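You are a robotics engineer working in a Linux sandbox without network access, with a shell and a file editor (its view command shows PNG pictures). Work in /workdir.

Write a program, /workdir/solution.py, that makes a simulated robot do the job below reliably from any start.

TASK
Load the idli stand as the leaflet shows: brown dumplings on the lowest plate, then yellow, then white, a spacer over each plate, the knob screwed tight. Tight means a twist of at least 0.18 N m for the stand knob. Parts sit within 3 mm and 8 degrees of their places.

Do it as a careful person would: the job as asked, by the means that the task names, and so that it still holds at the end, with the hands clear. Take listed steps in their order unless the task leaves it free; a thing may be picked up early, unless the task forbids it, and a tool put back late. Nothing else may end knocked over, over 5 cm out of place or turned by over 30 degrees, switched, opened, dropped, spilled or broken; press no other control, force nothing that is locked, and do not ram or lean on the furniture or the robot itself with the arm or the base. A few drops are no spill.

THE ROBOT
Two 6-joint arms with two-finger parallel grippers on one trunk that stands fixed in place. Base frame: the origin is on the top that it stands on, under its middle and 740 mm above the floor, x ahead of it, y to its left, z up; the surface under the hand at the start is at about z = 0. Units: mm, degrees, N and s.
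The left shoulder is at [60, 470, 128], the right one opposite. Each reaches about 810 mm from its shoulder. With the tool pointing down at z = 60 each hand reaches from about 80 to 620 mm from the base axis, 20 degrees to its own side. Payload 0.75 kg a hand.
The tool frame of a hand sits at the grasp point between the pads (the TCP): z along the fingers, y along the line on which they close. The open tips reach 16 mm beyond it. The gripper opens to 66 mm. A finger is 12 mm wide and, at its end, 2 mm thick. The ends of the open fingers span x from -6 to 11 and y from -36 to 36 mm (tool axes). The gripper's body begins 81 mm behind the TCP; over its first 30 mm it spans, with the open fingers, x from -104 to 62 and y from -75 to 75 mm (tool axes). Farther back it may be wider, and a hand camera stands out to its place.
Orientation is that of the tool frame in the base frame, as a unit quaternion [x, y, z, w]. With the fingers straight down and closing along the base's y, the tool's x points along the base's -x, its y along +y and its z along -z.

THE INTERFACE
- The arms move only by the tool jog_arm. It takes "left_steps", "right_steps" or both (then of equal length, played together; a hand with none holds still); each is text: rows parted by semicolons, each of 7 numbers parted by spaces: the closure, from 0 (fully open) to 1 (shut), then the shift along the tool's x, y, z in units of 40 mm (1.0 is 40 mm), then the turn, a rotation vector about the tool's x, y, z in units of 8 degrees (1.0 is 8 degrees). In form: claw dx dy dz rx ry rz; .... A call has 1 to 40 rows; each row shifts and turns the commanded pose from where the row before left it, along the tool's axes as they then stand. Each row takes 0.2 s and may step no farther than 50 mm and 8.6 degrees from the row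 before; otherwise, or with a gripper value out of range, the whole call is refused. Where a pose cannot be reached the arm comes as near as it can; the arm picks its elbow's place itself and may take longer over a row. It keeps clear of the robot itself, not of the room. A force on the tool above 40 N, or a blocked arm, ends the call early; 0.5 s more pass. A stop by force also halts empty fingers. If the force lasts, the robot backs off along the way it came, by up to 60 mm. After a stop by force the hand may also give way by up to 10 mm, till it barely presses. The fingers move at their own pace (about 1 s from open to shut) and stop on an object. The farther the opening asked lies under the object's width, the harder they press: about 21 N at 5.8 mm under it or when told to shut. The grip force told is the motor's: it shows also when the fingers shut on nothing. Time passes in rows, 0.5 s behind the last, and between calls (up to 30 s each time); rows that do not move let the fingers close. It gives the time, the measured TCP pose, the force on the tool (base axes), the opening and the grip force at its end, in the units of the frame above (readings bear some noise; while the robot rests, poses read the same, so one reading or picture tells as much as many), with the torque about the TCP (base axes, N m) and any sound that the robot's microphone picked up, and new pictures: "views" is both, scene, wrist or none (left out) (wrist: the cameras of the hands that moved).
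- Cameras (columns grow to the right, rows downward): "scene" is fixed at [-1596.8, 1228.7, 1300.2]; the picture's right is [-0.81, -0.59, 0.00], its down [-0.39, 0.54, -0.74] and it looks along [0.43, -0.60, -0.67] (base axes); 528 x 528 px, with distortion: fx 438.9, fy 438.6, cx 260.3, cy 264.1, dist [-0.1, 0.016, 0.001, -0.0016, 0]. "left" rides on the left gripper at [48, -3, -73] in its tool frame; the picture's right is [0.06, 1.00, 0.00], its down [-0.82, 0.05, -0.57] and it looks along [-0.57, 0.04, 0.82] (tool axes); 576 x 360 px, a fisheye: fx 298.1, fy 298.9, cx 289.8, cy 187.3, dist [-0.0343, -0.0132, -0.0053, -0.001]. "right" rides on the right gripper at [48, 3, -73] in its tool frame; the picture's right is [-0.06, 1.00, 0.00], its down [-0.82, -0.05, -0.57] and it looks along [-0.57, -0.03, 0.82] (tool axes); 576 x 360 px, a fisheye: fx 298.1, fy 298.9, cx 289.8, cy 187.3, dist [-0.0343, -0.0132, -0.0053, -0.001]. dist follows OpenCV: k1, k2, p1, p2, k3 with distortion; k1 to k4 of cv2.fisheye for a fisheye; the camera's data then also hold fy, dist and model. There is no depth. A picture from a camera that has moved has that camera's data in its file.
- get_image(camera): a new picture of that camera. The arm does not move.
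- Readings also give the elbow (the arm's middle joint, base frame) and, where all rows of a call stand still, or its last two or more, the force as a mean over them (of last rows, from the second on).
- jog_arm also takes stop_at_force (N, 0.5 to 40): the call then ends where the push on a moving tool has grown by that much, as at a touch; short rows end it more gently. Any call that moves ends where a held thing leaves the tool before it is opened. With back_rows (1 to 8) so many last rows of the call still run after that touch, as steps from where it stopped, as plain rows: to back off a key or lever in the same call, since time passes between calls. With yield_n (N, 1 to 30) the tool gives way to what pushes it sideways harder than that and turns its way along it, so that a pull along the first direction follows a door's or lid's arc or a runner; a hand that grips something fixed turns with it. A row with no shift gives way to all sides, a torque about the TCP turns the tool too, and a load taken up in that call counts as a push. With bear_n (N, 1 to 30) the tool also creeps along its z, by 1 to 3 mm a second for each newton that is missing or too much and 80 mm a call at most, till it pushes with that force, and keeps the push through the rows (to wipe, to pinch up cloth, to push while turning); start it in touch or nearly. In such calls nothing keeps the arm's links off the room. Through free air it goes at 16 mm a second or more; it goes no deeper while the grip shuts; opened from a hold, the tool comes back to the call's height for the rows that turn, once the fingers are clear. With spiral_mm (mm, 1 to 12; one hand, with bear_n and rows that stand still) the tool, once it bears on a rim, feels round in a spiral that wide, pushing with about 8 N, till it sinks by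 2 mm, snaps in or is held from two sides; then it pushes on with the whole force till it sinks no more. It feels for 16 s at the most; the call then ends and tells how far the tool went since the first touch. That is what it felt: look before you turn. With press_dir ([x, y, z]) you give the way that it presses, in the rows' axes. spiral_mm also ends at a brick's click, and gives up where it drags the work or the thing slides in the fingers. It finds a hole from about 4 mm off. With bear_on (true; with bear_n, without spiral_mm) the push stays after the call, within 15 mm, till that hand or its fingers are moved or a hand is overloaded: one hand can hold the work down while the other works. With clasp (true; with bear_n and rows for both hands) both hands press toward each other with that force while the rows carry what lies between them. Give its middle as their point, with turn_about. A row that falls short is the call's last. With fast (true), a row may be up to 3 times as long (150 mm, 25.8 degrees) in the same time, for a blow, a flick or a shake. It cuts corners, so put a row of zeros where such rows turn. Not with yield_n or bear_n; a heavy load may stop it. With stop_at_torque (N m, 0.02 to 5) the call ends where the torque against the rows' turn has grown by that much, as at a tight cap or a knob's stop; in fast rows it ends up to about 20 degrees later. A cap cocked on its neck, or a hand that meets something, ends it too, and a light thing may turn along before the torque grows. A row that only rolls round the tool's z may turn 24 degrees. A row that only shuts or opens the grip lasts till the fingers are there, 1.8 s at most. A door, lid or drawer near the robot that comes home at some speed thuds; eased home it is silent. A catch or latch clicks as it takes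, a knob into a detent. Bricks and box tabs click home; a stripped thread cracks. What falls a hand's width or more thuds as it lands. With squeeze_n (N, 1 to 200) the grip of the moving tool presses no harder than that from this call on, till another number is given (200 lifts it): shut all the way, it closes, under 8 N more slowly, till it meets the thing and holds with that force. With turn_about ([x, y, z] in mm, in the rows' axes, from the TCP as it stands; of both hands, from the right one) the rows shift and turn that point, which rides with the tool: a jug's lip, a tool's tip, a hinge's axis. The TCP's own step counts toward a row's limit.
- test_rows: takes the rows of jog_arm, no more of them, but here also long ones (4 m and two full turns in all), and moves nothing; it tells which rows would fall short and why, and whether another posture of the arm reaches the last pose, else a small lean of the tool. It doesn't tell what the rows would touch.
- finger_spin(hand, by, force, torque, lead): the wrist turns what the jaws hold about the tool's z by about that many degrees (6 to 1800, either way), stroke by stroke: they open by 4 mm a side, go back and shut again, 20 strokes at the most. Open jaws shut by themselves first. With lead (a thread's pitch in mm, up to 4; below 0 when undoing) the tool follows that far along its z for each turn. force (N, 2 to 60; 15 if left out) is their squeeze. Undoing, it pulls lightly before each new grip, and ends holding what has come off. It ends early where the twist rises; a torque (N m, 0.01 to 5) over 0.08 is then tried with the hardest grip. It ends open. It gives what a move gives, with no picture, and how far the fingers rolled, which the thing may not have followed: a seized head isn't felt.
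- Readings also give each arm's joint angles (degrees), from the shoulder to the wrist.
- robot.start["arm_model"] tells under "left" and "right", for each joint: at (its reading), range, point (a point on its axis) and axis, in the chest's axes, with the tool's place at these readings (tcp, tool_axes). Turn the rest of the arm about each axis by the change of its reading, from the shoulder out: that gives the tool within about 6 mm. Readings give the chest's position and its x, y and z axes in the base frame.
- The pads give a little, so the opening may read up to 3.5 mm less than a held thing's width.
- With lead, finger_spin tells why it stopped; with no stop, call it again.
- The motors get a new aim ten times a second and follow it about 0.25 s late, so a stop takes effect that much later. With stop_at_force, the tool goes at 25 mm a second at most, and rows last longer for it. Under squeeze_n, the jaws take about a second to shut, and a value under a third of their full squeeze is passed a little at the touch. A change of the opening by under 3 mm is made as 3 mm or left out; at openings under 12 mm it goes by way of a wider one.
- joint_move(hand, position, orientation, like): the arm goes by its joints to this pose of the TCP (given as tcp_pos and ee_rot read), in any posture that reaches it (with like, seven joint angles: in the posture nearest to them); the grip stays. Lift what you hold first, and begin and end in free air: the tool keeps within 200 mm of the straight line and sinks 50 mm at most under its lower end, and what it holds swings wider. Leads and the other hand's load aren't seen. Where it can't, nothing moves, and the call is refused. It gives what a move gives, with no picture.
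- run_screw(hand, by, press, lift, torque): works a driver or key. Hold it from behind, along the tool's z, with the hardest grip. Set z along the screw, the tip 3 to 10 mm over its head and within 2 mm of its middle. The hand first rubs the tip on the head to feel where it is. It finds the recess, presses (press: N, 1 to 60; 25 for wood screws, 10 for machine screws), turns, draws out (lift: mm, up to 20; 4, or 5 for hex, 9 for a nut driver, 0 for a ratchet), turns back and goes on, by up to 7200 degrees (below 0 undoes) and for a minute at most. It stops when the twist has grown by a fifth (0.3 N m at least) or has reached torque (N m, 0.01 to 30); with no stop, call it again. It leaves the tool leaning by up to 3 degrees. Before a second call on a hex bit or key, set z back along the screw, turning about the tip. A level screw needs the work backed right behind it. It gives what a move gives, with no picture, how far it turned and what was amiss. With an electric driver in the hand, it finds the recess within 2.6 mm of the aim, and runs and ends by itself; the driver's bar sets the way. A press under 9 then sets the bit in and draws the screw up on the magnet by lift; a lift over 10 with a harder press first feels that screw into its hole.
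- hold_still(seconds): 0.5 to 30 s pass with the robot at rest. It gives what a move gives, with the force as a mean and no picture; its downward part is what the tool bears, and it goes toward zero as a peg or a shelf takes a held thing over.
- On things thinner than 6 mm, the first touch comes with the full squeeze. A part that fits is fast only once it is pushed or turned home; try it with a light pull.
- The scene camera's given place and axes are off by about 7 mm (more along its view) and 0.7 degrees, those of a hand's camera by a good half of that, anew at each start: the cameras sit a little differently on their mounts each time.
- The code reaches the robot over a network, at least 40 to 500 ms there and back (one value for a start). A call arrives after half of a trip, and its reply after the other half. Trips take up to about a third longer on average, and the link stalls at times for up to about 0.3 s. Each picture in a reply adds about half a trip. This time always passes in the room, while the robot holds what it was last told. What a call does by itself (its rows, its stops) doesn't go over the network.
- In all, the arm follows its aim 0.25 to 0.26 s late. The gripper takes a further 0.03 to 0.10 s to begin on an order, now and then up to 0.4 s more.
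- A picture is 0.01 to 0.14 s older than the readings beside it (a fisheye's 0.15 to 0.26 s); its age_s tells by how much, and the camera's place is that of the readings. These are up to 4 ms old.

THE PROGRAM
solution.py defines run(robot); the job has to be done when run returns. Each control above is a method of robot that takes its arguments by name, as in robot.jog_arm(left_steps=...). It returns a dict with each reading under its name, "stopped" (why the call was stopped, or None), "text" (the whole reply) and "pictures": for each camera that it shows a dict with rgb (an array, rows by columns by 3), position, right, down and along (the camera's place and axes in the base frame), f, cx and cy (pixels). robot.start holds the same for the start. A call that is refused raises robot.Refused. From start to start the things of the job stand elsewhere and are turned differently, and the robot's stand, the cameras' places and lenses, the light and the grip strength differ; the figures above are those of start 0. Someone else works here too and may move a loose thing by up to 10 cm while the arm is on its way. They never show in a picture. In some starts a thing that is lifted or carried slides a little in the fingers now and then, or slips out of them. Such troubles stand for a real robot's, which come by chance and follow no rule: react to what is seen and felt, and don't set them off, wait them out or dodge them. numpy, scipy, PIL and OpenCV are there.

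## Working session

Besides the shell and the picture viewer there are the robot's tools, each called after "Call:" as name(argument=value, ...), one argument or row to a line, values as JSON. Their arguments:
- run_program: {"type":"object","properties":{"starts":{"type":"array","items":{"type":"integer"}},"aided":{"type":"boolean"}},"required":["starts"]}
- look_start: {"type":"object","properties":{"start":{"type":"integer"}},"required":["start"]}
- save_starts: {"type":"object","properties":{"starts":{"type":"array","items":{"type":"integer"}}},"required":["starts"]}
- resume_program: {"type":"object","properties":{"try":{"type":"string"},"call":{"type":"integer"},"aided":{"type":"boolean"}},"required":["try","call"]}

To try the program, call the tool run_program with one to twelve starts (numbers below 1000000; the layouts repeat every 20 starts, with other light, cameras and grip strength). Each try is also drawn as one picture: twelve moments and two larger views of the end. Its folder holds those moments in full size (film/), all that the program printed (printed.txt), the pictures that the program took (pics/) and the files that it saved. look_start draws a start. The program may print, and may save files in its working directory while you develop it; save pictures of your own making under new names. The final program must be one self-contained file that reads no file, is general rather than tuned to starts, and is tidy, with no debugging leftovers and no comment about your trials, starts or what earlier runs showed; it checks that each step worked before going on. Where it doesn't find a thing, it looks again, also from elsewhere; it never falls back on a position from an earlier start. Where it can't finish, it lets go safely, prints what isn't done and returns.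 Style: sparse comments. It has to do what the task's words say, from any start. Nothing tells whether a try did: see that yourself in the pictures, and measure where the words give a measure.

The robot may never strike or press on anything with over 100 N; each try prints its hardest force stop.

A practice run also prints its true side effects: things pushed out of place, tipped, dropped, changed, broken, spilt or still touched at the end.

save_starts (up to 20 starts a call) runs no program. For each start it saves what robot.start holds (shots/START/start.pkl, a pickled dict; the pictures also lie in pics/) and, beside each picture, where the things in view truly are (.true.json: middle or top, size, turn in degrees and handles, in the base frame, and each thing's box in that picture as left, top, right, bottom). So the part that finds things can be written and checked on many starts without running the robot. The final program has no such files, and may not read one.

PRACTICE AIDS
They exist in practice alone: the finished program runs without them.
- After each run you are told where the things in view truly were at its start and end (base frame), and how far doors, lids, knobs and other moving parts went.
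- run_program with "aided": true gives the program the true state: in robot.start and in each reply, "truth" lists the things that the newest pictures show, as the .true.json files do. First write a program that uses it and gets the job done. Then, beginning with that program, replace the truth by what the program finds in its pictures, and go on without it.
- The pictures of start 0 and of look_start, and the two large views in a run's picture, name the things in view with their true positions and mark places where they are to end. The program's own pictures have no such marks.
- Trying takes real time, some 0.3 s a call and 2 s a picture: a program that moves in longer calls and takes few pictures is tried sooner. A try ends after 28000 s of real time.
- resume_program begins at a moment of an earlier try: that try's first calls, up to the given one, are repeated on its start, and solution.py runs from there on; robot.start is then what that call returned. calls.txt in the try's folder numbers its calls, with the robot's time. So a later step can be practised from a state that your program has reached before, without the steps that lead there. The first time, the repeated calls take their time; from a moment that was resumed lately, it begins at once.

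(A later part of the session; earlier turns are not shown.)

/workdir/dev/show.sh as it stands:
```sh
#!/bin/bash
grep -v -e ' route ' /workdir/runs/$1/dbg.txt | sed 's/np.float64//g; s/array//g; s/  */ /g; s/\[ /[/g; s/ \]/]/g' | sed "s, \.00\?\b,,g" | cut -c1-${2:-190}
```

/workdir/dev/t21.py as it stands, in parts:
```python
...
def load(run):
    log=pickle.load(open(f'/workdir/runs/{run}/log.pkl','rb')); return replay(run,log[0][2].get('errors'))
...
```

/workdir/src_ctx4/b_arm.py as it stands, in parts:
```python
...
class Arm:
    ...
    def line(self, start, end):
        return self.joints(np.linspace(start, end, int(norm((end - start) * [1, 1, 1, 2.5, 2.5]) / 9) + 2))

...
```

```bash
cd /workdir; cat dev/t21.py; python3 - <<'E'
import pickle, numpy as np
for s in (100,102,105):
    L=pickle.load(open(f'runs/030_start{s}/log.pkl','rb'))
    n=0
    for i,(k,kw,d) in enumerate(L):
        if isinstance(d,dict) and d.get('stopped'):
            print(s,i,d['stopped'],d['right_joint angles'],d['right_elbow'],d['right_tcp_pos']); n+=1
            if n>2: break
# min elbow x over successful runs
import glob
for r in sorted(glob.glob('runs/028_*')+glob.glob('runs/030_*')):
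    L=pickle.load(open(r+'/log.pkl','rb'))
    for side in ('left','right'):
        A=[(d[side+'_elbow'][0],d[side+'_elbow'][1],d[side+'_elbow'][2],d[side+'_joint angles'][0],d[side+'_joint angles'][1]) for k,kw,d in L if side+'_elbow' in d and not d.get('stopped')]
        print(r,side,min(A),end=' | ')
    print()
E
```

```text
from lib import *
def load(run):
    log=pickle.load(open(f'/workdir/runs/{run}/log.pkl','rb')); return replay(run,log[0][2].get('errors'))
if __name__=='__main__':
  arms,V,log=load('016_start0')
  ims=[]
  for v in V[8:16]:
    D=dumplings_in(v,4.); print(v.call,[(np.round(d.p[:2]).astype(int).tolist(),round(float(d.score),2),round(float(d.seen),2)) for d in D])
    a=v.rgb.copy()
    for d in D: cv2.circle(a,tuple(v.project(d.p+15*UP).astype(int)),3,(255,0,0),-1)
    ims.append(a)
  mont(ims[:6],3,'m',0.8)
  a=arms['right']
  for i in range(168,186):
    n,kw,d=log[i]
    if 'right_tcp_pos' in d and n=='jog_arm': a.note(d); print(i,d['t'],a.pose()[0],d['right_ft_force'],a.width,kw['right_steps'].count(';')+1)
100 74 stopped in row 9 (right hand): the arm was blocked (upper arm on something outside); the commanded pose is now the measured one [59.2, -37.5, 0.0, 113.5, 2.0, 82.7, -0.1] [-8.8, -585.9, 402.0] [171.2, -270.7, 288.8]
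100 81 stopped in row 9 (right hand): the arm was blocked (upper arm on something outside); the commanded pose is now the measured one [59.9, -37.3, 0.0, 112.5, 1.7, 83.8, 0.7] [-7.1, -586.0, 402.9] [168.9, -270.3, 293.3]
100 88 stopped in row 9 (right hand): the arm was blocked (upper arm on something outside); the commanded pose is now the measured one [58.7, -37.6, 0.0, 113.0, 2.2, 83.8, -0.5] [-11.0, -586.0, 402.1] [171.1, -273.4, 291.0]
102 72 stopped in row 9 (right hand): the arm was blocked (upper arm on something outside); the commanded pose is now the measured one [62.1, -25.4, 0.0, 108.6, 3.3, 78.3, -2.3] [25.0, -536.0, 425.0] [184.2, -211.4, 271.0]
102 98 stopped in row 9 (right hand): the arm was blocked (upper arm on something outside); the commanded pose is now the measured one [61.8, -25.4, 0.0, 108.7, 3.5, 78.2, -2.7] [25.0, -536.0, 424.9] [185.0, -212.1, 270.4]
102 105 stopped in row 9 (right hand): the arm was blocked (upper arm on something outside); the commanded pose is now the measured one [62.2, -25.4, 0.0, 108.7, 3.3, 78.6, -2.0] [24.8, -536.0, 425.1] [183.4, -212.4, 270.2]
105 73 stopped in row 9 (right hand): the arm was blocked (upper arm on something outside); the commanded pose is now the measured one [61.1, -25.3, 0.0, 109.4, 1.0, 78.0, -0.7] [24.1, -535.1, 425.1] [195.2, -218.3, 265.6]
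105 80 stopped in row 9 (right hand): the arm was blocked (upper arm on something outside); the commanded pose is now the measured one [61.3, -25.3, 0.0, 108.9, 0.7, 78.1, -0.3] [24.2, -535.1, 424.9] [195.1, -217.7, 268.5]
105 87 stopped in row 9 (right hand): the arm was blocked (upper arm on something outside); the commanded pose is now the measured one [61.8, -25.2, 0.0, 108.7, 0.4, 78.1, 0.3] [24.9, -535.2, 425.0] [194.5, -216.3, 269.6]
runs/028_start100 left (5.1, 509.9, 426.1, 36.4, -24.1) | runs/028_start100 right (7.9, -507.8, 427.1, 36.4, -23.4) | 
runs/028_start101 left (5.0, 508.9, 425.8, 35.7, -24.0) | runs/028_start101 right (6.9, -536.9, 422.0, 51.8, -27.5) | 
runs/028_start102 left (5.2, 510.1, 426.0, 36.0, -24.0) | runs/028_start102 right (7.1, -509.0, 427.0, 36.4, -23.7) | 
runs/028_start103 left (4.0, 507.9, 425.8, 34.7, -24.0) | runs/028_start103 right (6.1, -509.0, 427.1, 36.2, -23.8) | 
runs/028_start105 left (6.1, 509.0, 426.0, 36.0, -23.9) | runs/028_start105 right (5.9, -509.0, 426.9, 36.4, -23.8) | 
runs/028_start107 left (6.9, 509.1, 426.8, 36.5, -23.7) | runs/028_start107 right (-0.9, -501.9, 426.1, 28.2, -24.2) | 
runs/028_start108 left (4.9, 509.9, 425.9, 36.2, -24.1) | runs/028_start108 right (-74.1, -502.1, 400.9, 13.6, -38.0) | 
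runs/028_start112 left (4.9, 509.1, 426.0, 35.6, -23.9) | runs/028_start112 right (5.9, -510.0, 426.8, 36.3, -23.8) | 
runs/030_start100 left (5.2, 508.0, 426.9, 34.8, -23.8) | runs/030_start100 right (-11.1, -586.1, 402.1, 58.6, -37.6) | 
runs/030_start101 left (5.0, 508.9, 425.8, 35.6, -24.0) | runs/030_start101 right (-34.0, -587.1, 395.1, 51.4, -40.6) | 
runs/030_start102 left (5.2, 510.1, 426.0, 36.0, -24.0) | runs/030_start102 right (6.9, -509.1, 427.0, 36.4, -23.7) | 
runs/030_start105 left (4.8, 509.9, 426.1, 36.3, -24.0) | runs/030_start105 right (6.1, -510.1, 426.9, 36.4, -23.8) | 
runs/030_start107 left (6.8, 509.1, 427.0, 36.4, -23.6) | runs/030_start107 right (-23.1, -599.1, 392.9, 57.2, -41.4) | 
runs/030_start108 left (7.0, 508.9, 427.0, 36.5, -23.7) | runs/030_start108 right (-21.2, -584.0, 400.0, 54.6, -38.4) | 
```

```bash
cd /workdir; ls runs/030_start102 runs/030_start102/film; python3 - <<'E'
import pickle, numpy as np
for s in (100,102,105):
    L=pickle.load(open(f'runs/030_start{s}/log.pkl','rb'))
    for i,(k,kw,d) in enumerate(L):
        if isinstance(d,dict) and d.get('stopped'):
            for j in range(i-2,i+6):
                k,kw,d=L[j]
                if 'right_elbow' in d: print(s,j,k,d['t'],d['right_joint angles'],d['right_elbow'],d['right_tcp_pos'],d['right_ft_force'],kw.get('right_steps','').count(';')+1, d.get('stopped'))
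            print(L[i][2]['text'][:1500]); print(L[i][1])
            break
E
dev/show.sh 030_start102 | head -30; grep route runs/030_start102/dbg.txt | sed -n 14,24p
```

```text
runs/030_start102:
calls.txt
dbg.txt
film
film.png
log.pkl
pics
printed.txt
snaps.pkl
solution.py

runs/030_start102/film:
00_0s.png
01_26s.png
02_43s.png
03_66s.png
04_91s.png
05_108s.png
06_137s.png
07_163s.png
08_206s.png
09_257s.png
10_304s.png
11_361s.png
100 72 hold_still 107.2 [59.3, 14.5, 0.0, 85.2, 2.1, 79.7, 0.8] [127.9, -356.0, 403.0] [273.7, -95.8, 153.0] [-2.8, -5.2, -1.4] 1 None
100 74 jog_arm 110.0 [59.2, -37.5, 0.0, 113.5, 2.0, 82.7, -0.1] [-8.8, -585.9, 402.0] [171.2, -270.7, 288.8] [1.9, -0.8, -1.5] 9 stopped in row 9 (right hand): the arm was blocked (upper arm on something outside); the commanded pose is now the measured one
100 75 hold_still 111.1 [59.2, -37.5, 0.0, 113.5, 2.0, 82.7, 0.0] [-8.8, -585.9, 402.0] [171.0, -270.5, 288.9] [-0.1, -1.1, -0.2] 1 None
100 76 hold_still 112.7 [59.2, -37.5, 0.0, 113.5, 2.0, 82.7, 0.0] [-8.8, -585.9, 402.0] [171.0, -270.4, 289.0] [0.7, -1.2, -0.1] 1 None
100 77 hold_still 114.3 [59.2, -37.5, 0.0, 113.5, 2.0, 82.7, 0.0] [-8.8, -585.9, 402.0] [171.0, -270.3, 289.0] [0.7, -0.4, 0.3] 1 None
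100 78 jog_arm 116.7 [59.6, 15.1, 0.0, 85.0, 2.4, 79.9, -0.1] [128.8, -353.0, 402.1] [270.7, -93.6, 149.9] [-3.0, -6.8, -1.9] 9 None
100 79 hold_still 117.9 [59.7, 15.2, 0.0, 84.8, 2.4, 80.0, -0.1] [129.0, -351.8, 402.1] [270.9, -93.2, 149.9] [-2.7, -5.9, -1.6] 1 None
t: 110.0
left_tcp_pos: [240.4, 324.4, 254.7]
left_ee_rot: [0.314, 0.949, -0.024, -0.01]
left_ft_force: [0.1, 0.9, -0.7]
left_moment: [-0.01, 0.02, -0.06]
left_gripper_width: 66.0
left_grasp_force: 0.1
left_joint angles: [36.3, -23.7, 0.0, 108.5, 3.0, 95.5, -0.1]
left_elbow: [7.1, 508.9, 426.8]
right_tcp_pos: [171.2, -270.7, 288.8]
right_ee_rot: [-0.486, 0.854, 0.106, 0.152]
right_ft_force: [1.9, -0.8, -1.5]
right_moment: [-0.1, 0.0, 0.05]
right_gripper_width: 66.0
right_grasp_force: 0.0
right_joint angles: [59.2, -37.5, 0.0, 113.5, 2.0, 82.7, -0.1]
right_elbow: [-8.8, -585.9, 402.0]
right joints allow a turn about the tool's z of: [170.0, -170.0]
the right upper arm leant on something, up to 42 N
chest position: [-0.0, 0.2, 128.0]
chest axes: [[1.0, 0.0, 0.0], [0.0, 1.0, 0.0], [0.0, 0.0, 1.0]]
hardest press of base, trunk or arm so far: 37 N
stops so far: 1
stopped in row 9 (right hand): the arm was blocked (upper arm on something outside); the commanded pose is now the measured one
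{'right_steps': '0.00000 0.46098 0.03039 -0.30864 -0.00752 -0.16924 -0.05088; 0.00000 0.68802 0.01498 -0.49687 -0.00633 -0.35613 -0.02082; 0.00000 0.66116 0.01683 -0.53080 -0.00580 -0.35630 -0.01644; 0.00000 0.63608 0.01942 -0.56322 -0.00709 -0.35138 -0.02074; 0.00000 0.60285 0.02250 -0.59396 -0.00830 -0.35636 -0.02476; 0.00000 0.57123 0.02571 -0.62367 -0.00908 -0.35623 -0.02549; 0.00000 0.53829 0.02864 -0.65184 -0.00937 -0.35598 -0.02643; 0.00000 0.40327 0.02502 -0.54280 -0.00739 -0.28452 -0.01929; 0.00000 0.12320 0.01655 -0.37448 -0.00284 -0.23209 -0.01374'}
102 70 hold_still 119.2 [61.7, 20.5, 0.0, 76.3, 3.6, 82.0, -2.4] [136.0, -328.1, 388.0] [268.6, -56.3, 153.2] [-3.6, -5.6, -2.3] 1 None
102 72 jog_arm 122.3 [62.1, -25.4, 0.0, 108.6, 3.3, 78.3, -2.3] [25.0, -536.0, 425.0] [184.2, -211.4, 271.0] [-0.4, -1.0, -3.0] 9 stopped in row 9 (right hand): the arm was blocked (upper arm on something outside); the commanded pose is now the measured one
102 73 hold_still 123.6 [62.1, -25.4, 0.0, 108.5, 3.4, 78.3, -2.3] [25.0, -536.0, 425.0] [184.0, -211.1, 271.4] [-1.3, -1.9, -1.9] 1 None
102 74 hold_still 125.4 [62.1, -25.4, 0.0, 108.5, 3.4, 78.2, -2.3] [25.0, -536.0, 425.0] [183.9, -210.8, 271.7] [0.1, -0.8, -3.3] 1 None
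102 75 hold_still 127.2 [62.1, -25.4, 0.0, 108.4, 3.4, 78.2, -2.3] [25.0, -536.0, 425.0] [183.9, -210.7, 272.0] [-0.8, -0.3, -2.2] 1 None
102 76 jog_arm 129.7 [61.5, 21.2, 0.0, 75.0, 3.6, 82.5, -2.6] [138.0, -325.8, 386.0] [271.6, -53.5, 154.4] [-3.5, -6.9, -1.7] 8 None
102 77 hold_still 131.0 [61.6, 21.3, 0.0, 74.9, 3.6, 82.5, -2.6] [138.0, -325.8, 386.0] [271.8, -53.1, 154.5] [-2.5, -6.4, -2.0] 1 None
t: 122.3
left_tcp_pos: [246.7, 327.4, 253.9]
left_ee_rot: [0.32, 0.947, -0.008, 0.005]
left_ft_force: [0.3, 0.4, 0.1]
left_moment: [0.02, 0.02, -0.04]
left_gripper_width: 65.9
left_grasp_force: 0.1
left_joint angles: [36.8, -23.8, 0.0, 108.6, 0.7, 94.4, -0.5]
left_elbow: [7.1, 510.0, 427.1]
right_tcp_pos: [184.2, -211.4, 271.0]
right_ee_rot: [-0.524, 0.836, 0.105, 0.126]
right_ft_force: [-0.4, -1.0, -3.0]
right_moment: [-0.11, -0.03, 0.06]
right_gripper_width: 65.9
right_grasp_force: 0.1
right_joint angles: [62.1, -25.4, 0.0, 108.6, 3.3, 78.3, -2.3]
right_elbow: [25.0, -536.0, 425.0]
right joints allow a turn about the tool's z of: [170.0, -170.0]
the right upper arm leant on something, up to 62 N
chest position: [0.1, -0.1, 127.9]
chest axes: [[1.0, 0.0, 0.0], [0.0, 1.0, 0.0], [0.0, 0.0, 1.0]]
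hardest press of base, trunk or arm so far: 60 N
stops so far: 1
stopped in row 9 (right hand): the arm was blocked (upper arm on something outside); the commanded pose is now the measured one
{'right_steps': '0.00000 0.44357 0.09918 -0.31917 0.01341 -0.17487 -0.01536; 0.00000 0.68025 0.07034 -0.51381 0.01198 -0.35682 -0.01410; 0.00000 0.65315 0.06206 -0.54716 0.00995 -0.35703 -0.02214; 0.00000 0.62426 0.05126 -0.57931 0.00910 -0.35744 -0.01987; 0.00000 0.59734 0.05355 -0.60918 0.00730 -0.35232 -0.02611; 0.00000 0.56242 0.05582 -0.63739 0.00656 -0.35717 -0.03173; 0.00000 0.52919 0.05810 -0.66454 0.00652 -0.35696 -0.03645; 0.00000 0.39566 0.04794 -0.55228 0.00599 -0.28537 -0.03187; 0.00000 0.18706 0.02469 -0.28332 0.00305 -0.14262 -0.01789'}
105 71 hold_still 122.4 [61.9, 18.2, 0.0, 79.3, 0.8, 80.7, 0.2] [131.1, -336.9, 393.9] [271.3, -67.7, 155.8] [-3.2, -3.7, -1.4] 1 None
105 73 jog_arm 125.3 [61.1, -25.3, 0.0, 109.4, 1.0, 78.0, -0.7] [24.1, -535.1, 425.1] [195.2, -218.3, 265.6] [-0.4, -2.7, -3.5] 9 stopped in row 9 (right hand): the arm was blocked (upper arm on something outside); the commanded pose is now the measured one
105 74 hold_still 126.6 [61.1, -25.3, 0.0, 109.4, 1.0, 77.9, -0.7] [24.1, -535.1, 425.1] [195.3, -218.1, 265.9] [0.2, -2.6, -1.5] 1 None
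105 75 hold_still 128.4 [61.1, -25.3, 0.0, 109.3, 1.0, 77.9, -0.7] [24.1, -535.1, 425.1] [195.1, -217.8, 266.2] [-0.9, -0.7, -2.3] 1 None
105 76 hold_still 130.2 [61.1, -25.3, 0.0, 109.3, 1.0, 77.9, -0.7] [24.1, -535.1, 425.1] [195.2, -217.6, 266.6] [0.6, -0.5, -2.5] 1 None
105 77 jog_arm 132.7 [61.7, 19.1, 0.0, 78.0, 0.9, 80.7, 0.3] [133.1, -334.0, 392.0] [275.3, -63.3, 155.9] [-2.3, -6.8, -1.6] 8 None
105 78 hold_still 133.9 [61.7, 19.2, 0.0, 77.8, 0.9, 80.7, 0.3] [133.1, -334.0, 392.0] [275.4, -62.8, 155.9] [-2.9, -6.1, -1.9] 1 None
t: 125.3
left_tcp_pos: [253.1, 336.7, 253.6]
left_ee_rot: [0.311, 0.95, 0.019, 0.011]
left_ft_force: [0.3, 0.2, -0.3]
left_moment: [0.01, 0.03, 0.01]
left_gripper_width: 66.0
left_grasp_force: 0.1
left_joint angles: [36.7, -23.7, 0.0, 108.6, -2.4, 94.6, 0.1]
left_elbow: [6.9, 509.0, 426.9]
right_tcp_pos: [195.2, -218.3, 265.6]
right_ee_rot: [-0.507, 0.848, 0.086, 0.131]
right_ft_force: [-0.4, -2.7, -3.5]
right_moment: [-0.08, 0.04, 0.03]
right_gripper_width: 65.5
right_grasp_force: 0.0
right_joint angles: [61.1, -25.3, 0.0, 109.4, 1.0, 78.0, -0.7]
right_elbow: [24.1, -535.1, 425.1]
right joints allow a turn about the tool's z of: [170.0, -170.0]
the right upper arm leant on something, up to 56 N
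chest position: [0.1, -0.2, 128.0]
chest axes: [[1.0, -0.0001, 0.0], [0.0001, 1.0, 0.0], [0.0, 0.0, 1.0]]
hardest press of base, trunk or arm so far: 51 N
stops so far: 1
stopped in row 9 (right hand): the arm was blocked (upper arm on something outside); the commanded pose is now the measured one
{'right_steps': '0.00000 0.43827 -0.01028 -0.32750 0.00166 -0.18798 0.00816; 0.00000 0.67514 -0.00256 -0.52699 0.00123 -0.35794 -0.00756; 0.00000 0.64744 -0.00148 -0.55956 0.00034 -0.35721 0.00085; 0.00000 0.61829 -0.00139 -0.59062 -0.00011 -0.35657 -0.00126; 0.00000 0.59129 -0.00076 -0.61995 -0.00075 -0.35103 -0.00393; 0.00000 0.55655 0.00029 -0.64748 -0.00150 -0.35560 -0.00173; 0.00000 0.52376 -0.00074 -0.67386 0.00064 -0.35529 -0.00182; 0.00000 0.39180 -0.00040 -0.55909 0.00056 -0.28412 -0.00166; 0.00000 0.18536 -0.00010 -0.28651 0.00034 -0.14205 -0.00092'}
 51 84.5 survey {'stand': 1, 'plate': 3, 'spacer': 3, 'knob': 1, 'dumpling': 9} matched 17 cast [0.06 -0.03 -0.03]
 51 84.5 SNAP 51 1
 54 92.1 sight right stand [-0.44 -0.66 0.] 0.87 1.00 0.00 False False T(-0.3 0.6 0.0 t0)
 54 92.1 place [353.68 29.54 0.] [288. -28. 0.] 497.34 68.00
 54 92.1 choose right stand 15.87 15.94 60.00 60.00 35
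 58 97.6 rod [0.24 1.37 0.] 0.80
 61 102.2 settled 2
 62 103.9 shut 7.00 [0.29 1.37 1.14]
 64 108.1 settled 0
 65 110.4 leave stand [-0.32 2.43 0.99] miss [-0.9 0.77 5.96] T(0.6 0.1 0.0 t1)
 71 119.2 sight right stand [1.02 1.83 0.] 0.88 1.00 0.19 False False T(-0.1 0.6 0.0 t0)
 72 122.3 HALT stopped in row 9 (right hand): the arm was blocked (upper arm on something outside); the commanded pose is now the measured one []
 73 123.6 SETBACK the right hand was stopped: stopped in row 9 (right hand): the arm was blocked (upper arm on something outside); the commanded pose is now the measured one 
 75 127.2 SNAP 75 1
 78 131.0 sight right stand [47.59 33.44 0.] 0.88 1.00 0.19 False False T(-0.4 -0.1 0.0 t0)
 78 131.0 place [336.62 7.27 0.] [288. -28. 0.] 497.34 68.00
 78 131.0 choose right stand 15.88 15.94 60.00 60.00 35
 82 136.5 rod [0.36 1.9 0.] 0.79
 87 143.2 settled 4
 88 144.8 shut 7.40 [0.04 0.23 0.27]
 90 148.6 settled 0
 91 150.8 leave stand [0.18 1.23 1.03] miss [-0.59 0.48 6.01] T(0.2 -0.3 -0.0 t1)
 97 159.9 sight right stand [0.93 1.07 0.] 0.89 1.00 0.27 False False T(-0.0 0.3 0.0 t0)
 98 162.9 HALT stopped in row 9 (right hand): the arm was blocked (upper arm on something outside); the commanded pose is now the measured one []
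 99 164.2 SETBACK the right hand was stopped: stopped in row 9 (right hand): the arm was blocked (upper arm on something outside); the commanded pose is now the measured one 
101 167.8 SNAP 101 1
104 171.6 sight right stand [0.24 0.32 0.] 0.88 1.00 0.27 False False T(-0.3 0.0 0.0 t0)
104 171.6 place [289.17 -26.61 0.] [288. -28. 0.] 497.34 68.00
105 174.7 HALT stopped in row 9 (right hand): the arm was blocked (upper arm on something outside); the commanded pose is now the measured one []
106 176.0 SETBACK the right hand was stopped: stopped in row 9 (right hand): the arm was blocked (upper arm on something outside); the commanded pose is now the measured one 
 39   65.7 route right 2 [ 413.27 -271.64  107.71   67.45   15.  ]
 42   70.5 route right 2 [ 419.87 -227.05  118.96  101.96  -20.  ]
 45   75.3 route right 2 [258.36  15.12 174.23  80.17  20.  ]
 48   80.3 route right 2 [295.51 -94.08 210.09  65.04   5.  ]
 51   84.5 route right 2 [334.86  -2.57 151.06  59.54   0.  ]
 55   94.0 route right 2 [333.57  -5.31 192.17  60.    35.  ]
 67  114.0 route right 2 [270.58 -61.78 151.06  62.71   0.  ]
 71  119.2 route right 2 [ 171.86 -253.23  301.35   62.71   22.  ]
 75  127.2 route right 2 [271.6  -59.94 151.06  62.71   0.  ]
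 79  132.9 route right 2 [316.5  -27.57 192.17  60.    35.  ]
 93  154.4 route right 2 [270.58 -61.78 151.06  62.71   0.  ]
```

View /workdir/runs/030_start102/film.png

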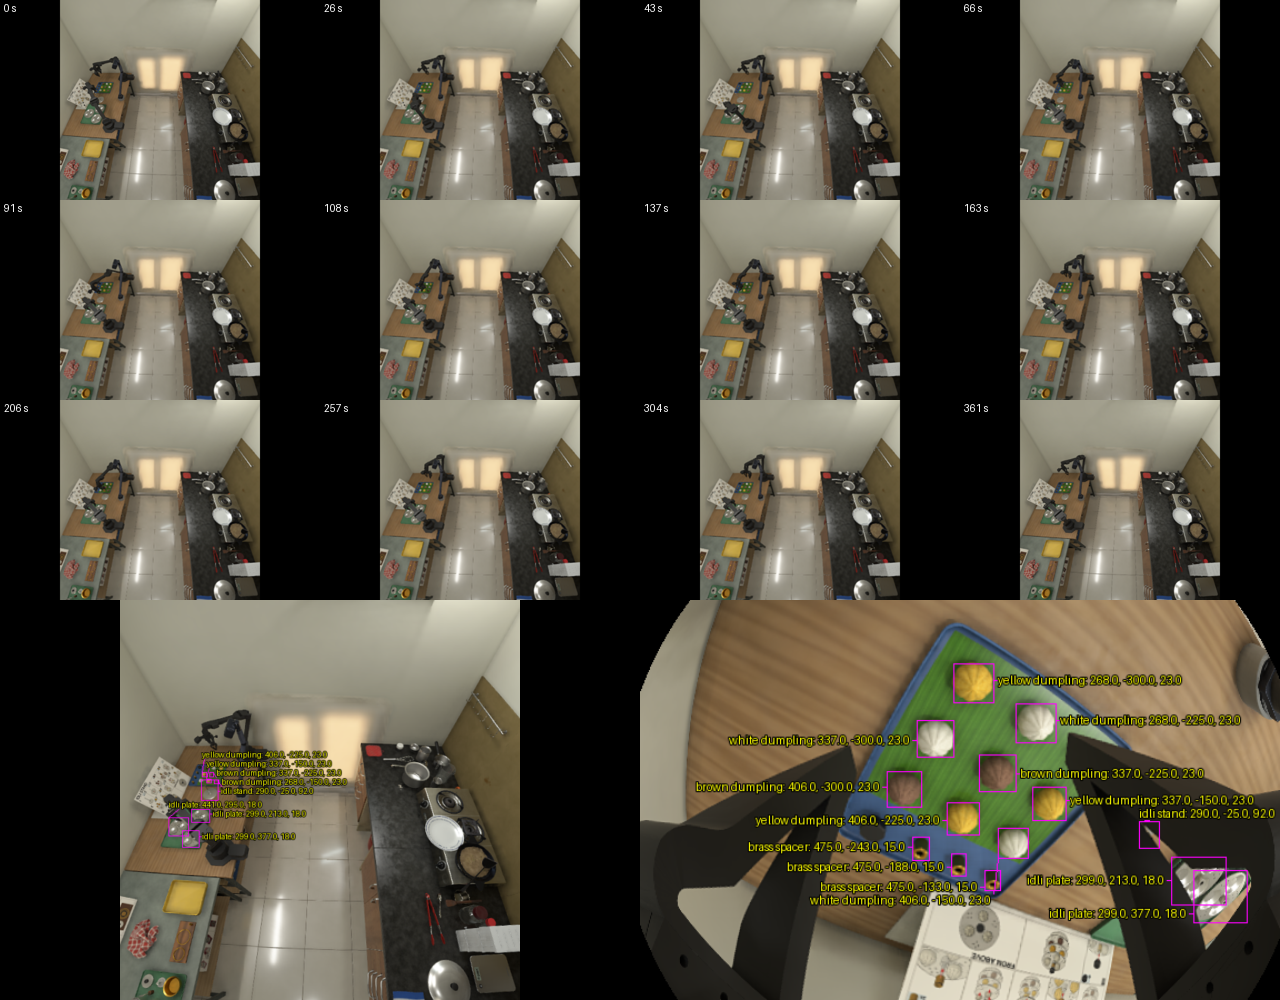

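View /workdir/start0/pics/000_scene.png

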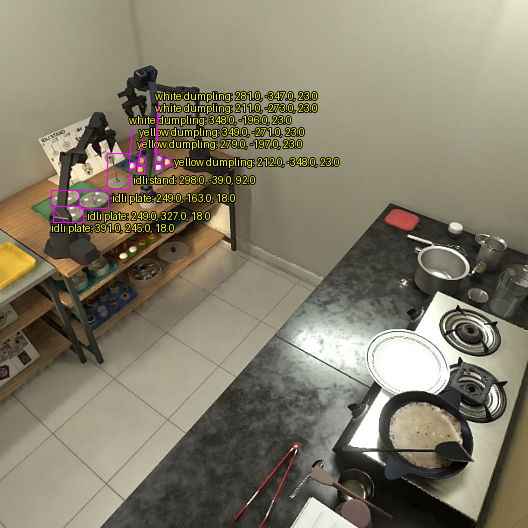

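```bash
cd /workdir; ls shots | tr '\n' ' '; ls shots/0 shots/0/pics; cat dev/lib.py; python3 - <<'E'
import pickle, numpy as np, cv2
ims=[]
for s in range(20):
    d=pickle.load(open(f'shots/{s}/start.pkl','rb'))
    p=d['pictures']['scene']
    a=np.array(p['rgb'])[...,:3].copy()
    R=np.stack([p['right'],p['down'],p['along']],1); 
    def pr(P):
        l=(np.array(P,float)-p['position'])@R
        return cv2.projectPoints(l,np.zeros(3),np.zeros(3),np.array([[p['f'],0,p['cx']],[0,p['fy'],p['cy']],[0,0,1]]),np.array(p['dist'],float))[0][:,0]
    c=pr([[200,0,0]])[0]
    big=cv2.resize(a,None,fx=1.4,fy=1.4,interpolation=cv2.INTER_CUBIC)
    for y in (-605,605):
        L=pr([[-100,y,0],[600,y,0]])*1.4
        cv2.line(big,tuple(L[0].astype(int)),tuple(L[1].astype(int)),(255,0,0),1)
    x0,y0=(c*1.4-[160,170]).astype(int)
    big=cv2.copyMakeBorder(big,300,300,300,300,0)
    ims.append(cv2.putText(big[y0+300:y0+600,x0+300:x0+620].copy(),str(s),(5,20),0,0.7,(255,255,0),2))
M=np.vstack([np.hstack(ims[k:k+5]) for k in range(0,20,5)])
cv2.imwrite('tmp/m.png',M[...,::-1])
E
```

```text
0 1 10 11 12 13 14 15 16 17 18 19 2 3 4 5 6 7 8 9 shots/0:
pics
start.pkl

shots/0/pics:
000_left.json
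000_left.png
000_left.true.json
000_right.json
000_right.png
000_right.true.json
000_scene.json
000_scene.png
000_scene.true.json
import sys, glob, pickle, os
import numpy as np, cv2
np.set_printoptions(precision=2, suppress=True, linewidth=170)
_src = ''.join(open(f).read() for f in sorted(glob.glob('/workdir/src/*.py')))
open('/workdir/tmp/all.py', 'w').write(_src)
def dbg(*a): pass
exec(compile(_src, '/workdir/tmp/all.py', 'exec'))
class FakeRobot:
    def __init__(s, start): s.start = start
def replay(run, cals=None):
    """-> arms, [(call index, View, truth)]"""
    log = pickle.load(open(f'/workdir/runs/{run}/log.pkl', 'rb'))
    arms = {n: Arm(FakeRobot(log[0][2]), n) for n in ('left', 'right')}; out = []; truth = None
    if cals:
        for n in arms: arms[n].errors = cals[n].copy()
    for i, (n, kw, d) in enumerate(log):
        truth = d.get('truth') or truth
        if 'left_tcp_pos' in d:
            for a in arms.values(): a.note(d)
        for c, p in (d.get('pictures') or {}).items():
            if c != 'scene' and n != 'start':
                v = View(arms[c], p); v.rgb = p['rgb']; v.call = i; v.truth = truth; v.pic = p; out.append(v)
    return arms, out, log
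def crop(v, P, half, scale, draw=()):
    c = np.round(v.project(P)).astype(int) if len(P) == 3 else np.array(P, int)
    M = np.array([[scale, 0, (half - c[0] + .5) * scale - .5], [0, scale, (half - c[1] + .5) * scale - .5]], float)
    im = cv2.warpAffine(v.rgb, M, (int(2 * half * scale),) * 2, flags=cv2.INTER_CUBIC)
    for k, pts in enumerate(draw):
        pts = np.atleast_2d(pts); uv = v.project(pts) if pts.shape[1] == 3 else pts
        for u in uv @ M[:, :2].T + M[:, 2]: cv2.circle(im, (int(u[0] * 8), int(u[1] * 8)), 8, [(255, 0, 0), (0, 255, 255), (255, 0, 255), (0, 0, 255)][k % 4], -1, cv2.LINE_AA, 3)
    return im
def mont(ims, cols, name='m', scale=1):
    ims = list(ims)
    while len(ims) % cols: ims.append(np.zeros_like(ims[0]))
    im = np.vstack([np.hstack(ims[i:i + cols]) for i in range(0, len(ims), cols)])
    if scale != 1: im = cv2.resize(im, None, fx=scale, fy=scale, interpolation=cv2.INTER_AREA)
    cv2.imwrite(f'/workdir/tmp/{name}.png', im[:, :, ::-1])
def circ(c, r, n=24):
    a = np.linspace(0, 2 * np.pi, n, endpoint=False); return np.array(c, float) + r * np.c_[np.cos(a), np.sin(a), 0 * a]
import json
def truth0(start):
    out={}
    for f in glob.glob(f'/workdir/shots/{start%20}/pics/*.true.json'):
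        d=json.load(open(f))
        for t in (d if isinstance(d,list) else d.get('things',d)): out[(t['name'],tuple(t['centre']))]=t
    return list(out.values())
```

View /workdir/tmp/m.png

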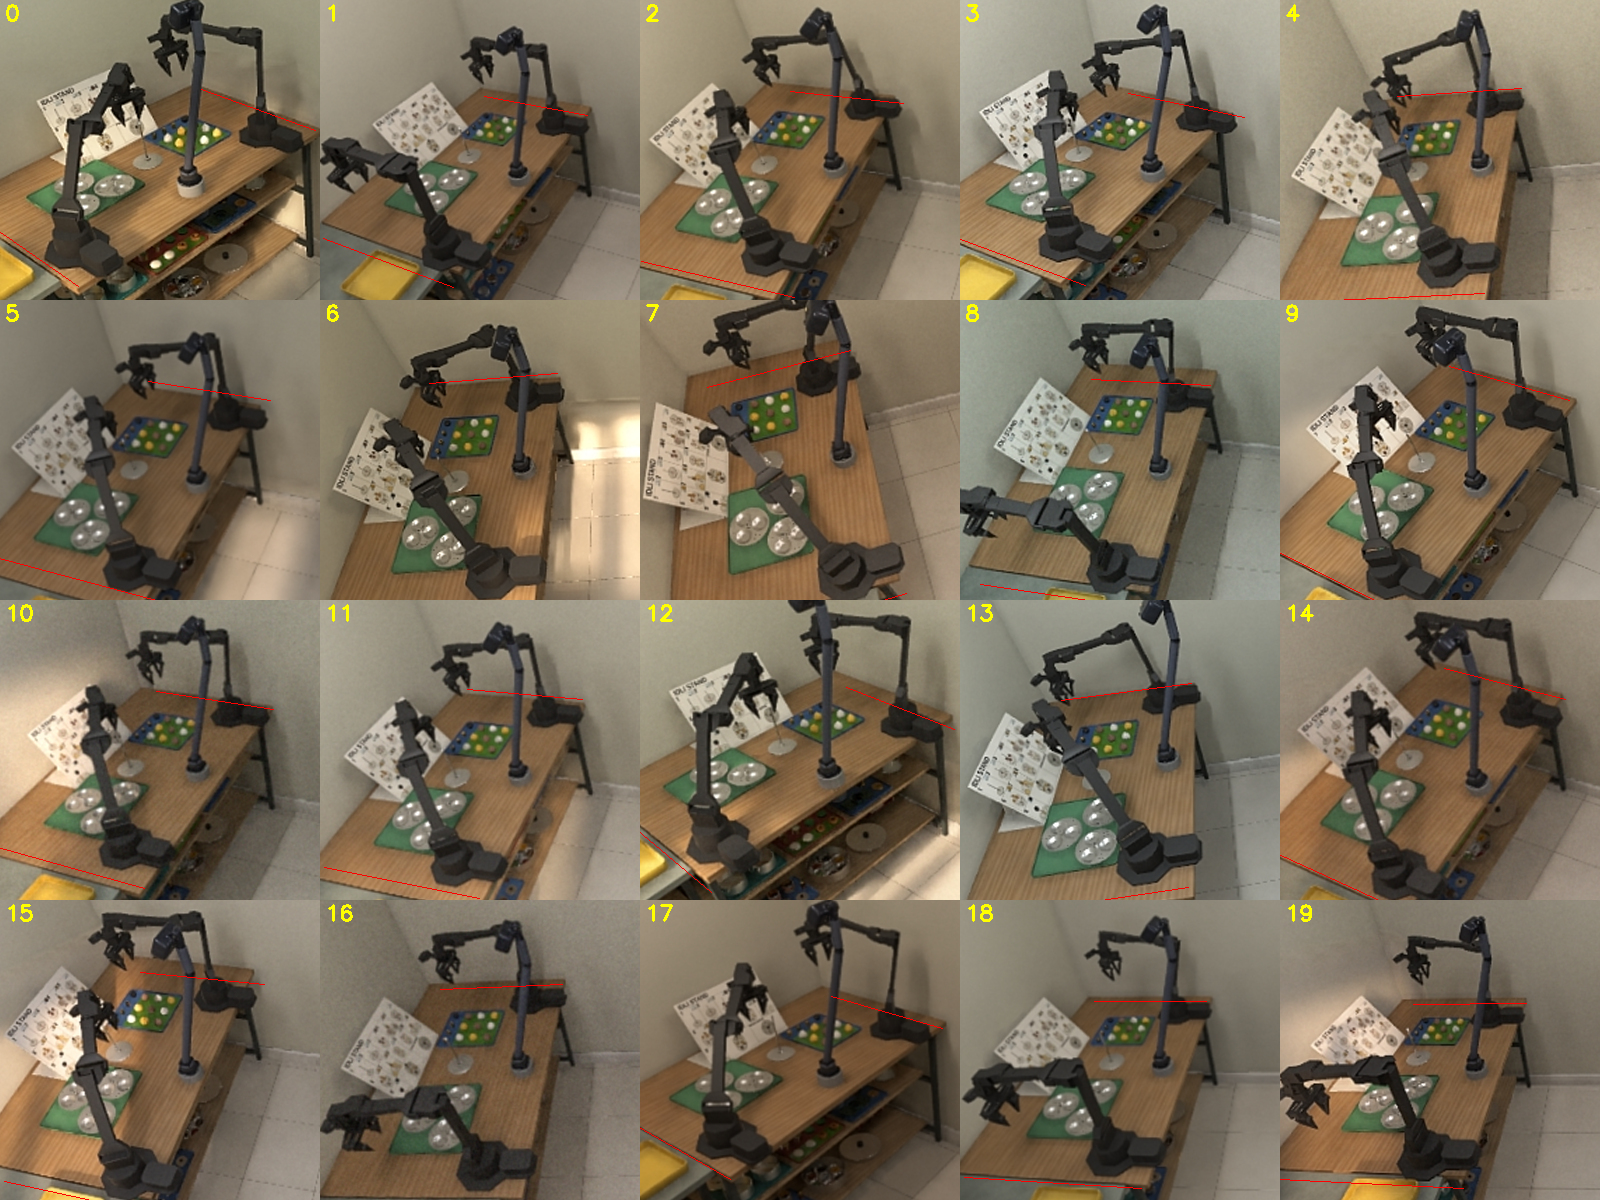

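```bash
cd /workdir; for s in 101 107 108; do echo == $s; dev/show.sh 030_start$s 170 | grep -E 'SETBACK|draw short|no view|on rod|inspect|examine|prune|no sight|HALT|yaws|Error' | cut -c1-170 | head -48; done
```

```text
== 101
 77 121.4 yaws [-inf -inf -inf -inf -inf -inf -inf -inf]
215 339.9 inspect [0.42 -0.11 0.] 0.55 1.00 brown off 0.1 -0.9 z 42 tilt 0
215 339.9 inspect [1.62 0.58 0.] 0.69 1.00 brown off 0.9 0.1 z 42 tilt 0
215 339.9 inspect [0.73 0.43 0.] 0.69 1.00 brown off 1.0 -0.3 z 42 tilt 0
248 386.1 on rod spacer [0.87 0.96 -1.14] 0.71 1.00 1.55 [4.23 0.29 -0.8] T(-0.2 0.4 1.1 t0)
255 396.1 inspect [0.23 -0.85 0.] 0.85 1.00 brown off 0.1 -0.9 z 42 tilt 0
255 396.1 inspect [1.66 -0.86 0.] 0.65 1.00 brown off 0.9 0.1 z 42 tilt 0
255 396.1 inspect [0.68 -0.57 0.] 0.83 1.00 brown off 1.0 -0.3 z 42 tilt 0
368 566.1 inspect [0.4 0.31 0.] 0.86 1.00 yello off -0.9 0.1 z 92 tilt 0
368 566.1 inspect [-0.4 -0.58 0.] 0.83 1.00 yello off -1.1 -1.0 z 92 tilt 0
368 566.1 inspect [-0.53 -1.49 0.] 0.85 1.00 yello off -1.0 -1.1 z 92 tilt 0
395 600.8 on rod spacer [0.6 1.45 -1.46] 0.69 1.00 16.52 [4.37 0.31 -0.83] T(-0.6 -0.8 1.5 t0)
402 611.0 inspect [-0.09 -0.44 0.] 0.89 1.00 yello off 0.1 0.1 z 92 tilt 0
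402 611.0 inspect [-0.31 -1.26 0.] 0.94 1.00 yello off -1.1 -1.0 z 92 tilt 0
402 611.0 inspect [-0.99 -1.76 0.] 0.86 1.00 yello off -1.0 -1.1 z 92 tilt 0
541 814.3 inspect [1.52 1.29 0.] 0.51 1.00 white off 0.8 0.8 z 142 tilt 0
541 814.3 inspect [-0.83 0.42 0.] 0.83 1.00 white off -1.7 -0.2 z 142 tilt 0
541 814.3 inspect [-1.27 -0.12 0.] 0.75 1.00 white off -2.0 -0.6 z 142 tilt 0
== 107
 62 96.5 yaws [-inf -inf -inf -inf -inf -inf -inf -inf]
188 284.4 inspect [-0.39 -0.2 0.] 0.59 1.00 brown off -0.5 -0.5 z 42 tilt 0
188 284.4 inspect [1.12 1.18 0.] 0.76 1.00 brown off 0.5 0.5 z 42 tilt 0
188 284.4 inspect [-0.04 0.59 0.] 0.66 1.00 brown off 0.0 0.0 z 42 tilt 0
217 327.7 on rod spacer [0.14 1.49 -0.55] 0.74 1.00 30.46 [4.37 0.26 -0.76] T(-0.4 -0.9 0.5 t0)
224 337.7 inspect [-0.31 -0.68 0.] 0.87 1.00 brown off -0.5 -0.5 z 42 tilt 0
224 337.7 inspect [0.22 1.06 0.] 0.60 1.00 brown off 0.5 1.5 z 42 tilt 0
224 337.7 inspect [0. 0. 0.] 0.90 1.00 brown off 0.0 0.0 z 42 tilt 0
343 518.3 inspect [-0.48 0.7 0.] 0.84 1.00 yello off -1.0 0.3 z 92 tilt 0
343 518.3 inspect [0.11 0.5 0.] 0.81 1.00 yello off 0.1 -0.1 z 92 tilt 0
343 518.3 inspect [0.16 0.62 0.] 0.84 1.00 yello off -0.1 -0.1 z 92 tilt 0
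371 553.2 on rod spacer [0.32 1.22 -1.63] 0.70 1.00 30.26 [4.61 0.27 -0.75] T(-1.4 -1.7 1.6 t0)
378 563.2 inspect [-0.31 -0.28 0.] 0.92 1.00 yello off -1.0 0.3 z 92 tilt 0
378 563.2 inspect [0.26 -0.29 0.] 0.97 1.00 yello off 0.1 -0.1 z 92 tilt 0
378 563.2 inspect [-0.69 -0.47 0.] 0.92 1.00 yello off -0.1 -0.1 z 92 tilt 0
498 737.0 inspect [0.02 2.27 0.] 0.48 1.00 white off -1.5 0.5 z 142 tilt 0
498 737.0 inspect [0.93 1.32 0.] 0.82 1.00 white off 0.5 0.5 z 142 tilt 0
498 737.0 inspect [-1.28 -0.32 0.] 0.64 1.00 white off -2.0 -1.0 z 142 tilt 0
== 108
 62 105.3 yaws [-inf -inf -inf -inf -inf -inf -inf -inf]
190 315.6 inspect [-1.02 1.47 0.] 0.53 1.00 brown off -1.1 1.9 z 42 tilt 0
190 315.6 inspect [0.2 1.17 0.] 0.76 1.00 brown off -0.9 0.9 z 42 tilt 0
190 315.6 inspect [1.26 -0.2 0.] 0.77 1.00 brown off 1.0 -0.7 z 42 tilt 0
221 363.8 on rod spacer [0.11 3.04 -0.13] 0.72 1.00 17.02 [4.36 0.29 -0.82] T(1.0 0.1 0.1 t0)
228 374.9 inspect [-1.08 1.53 0.] 0.79 1.00 brown off -0.7 1.2 z 42 tilt 0
228 374.9 inspect [-0.58 1.34 0.] 0.61 1.00 brown off -0.2 1.2 z 42 tilt 0
228 374.9 inspect [1.18 -0.62 0.] 0.77 1.00 brown off 1.0 -0.4 z 42 tilt 0
382 613.0 inspect [0.72 0.9 0.] 0.91 1.00 yello off 0.0 0.4 z 92 tilt 0
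382 613.0 inspect [0.41 1.22 0.] 0.89 1.00 yello off 0.2 0.8 z 92 tilt 0
382 613.0 inspect [1.12 0.34 0.] 0.89 1.00 yello off 0.7 0.8 z 92 tilt 0
419 661.0 on rod spacer [0.91 1.16 -1.44] 0.69 1.00 0.19 [4.59 0.3 -0.84] T(-0.8 -0.3 1.4 t0)
426 671.8 inspect [-0.03 1.06 0.] 0.87 1.00 yello off 0.0 0.4 z 92 tilt 0
426 671.8 inspect [0.42 0.59 0.] 0.93 1.00 yello off 0.2 0.8 z 92 tilt 0
426 671.8 inspect [0.82 0.31 0.] 0.88 1.00 yello off 0.7 0.8 z 92 tilt 0
542 851.7 inspect [0.43 1.1 0.] 0.60 1.00 white off 1.1 0.0 z 142 tilt 0
542 851.7 inspect [-0.8 0.1 0.] 0.87 1.00 white off 0.0 -0.1 z 142 tilt 0
542 851.7 inspect [-0.29 1.21 0.] 0.77 1.00 white off 0.9 1.1 z 142 tilt 0
```

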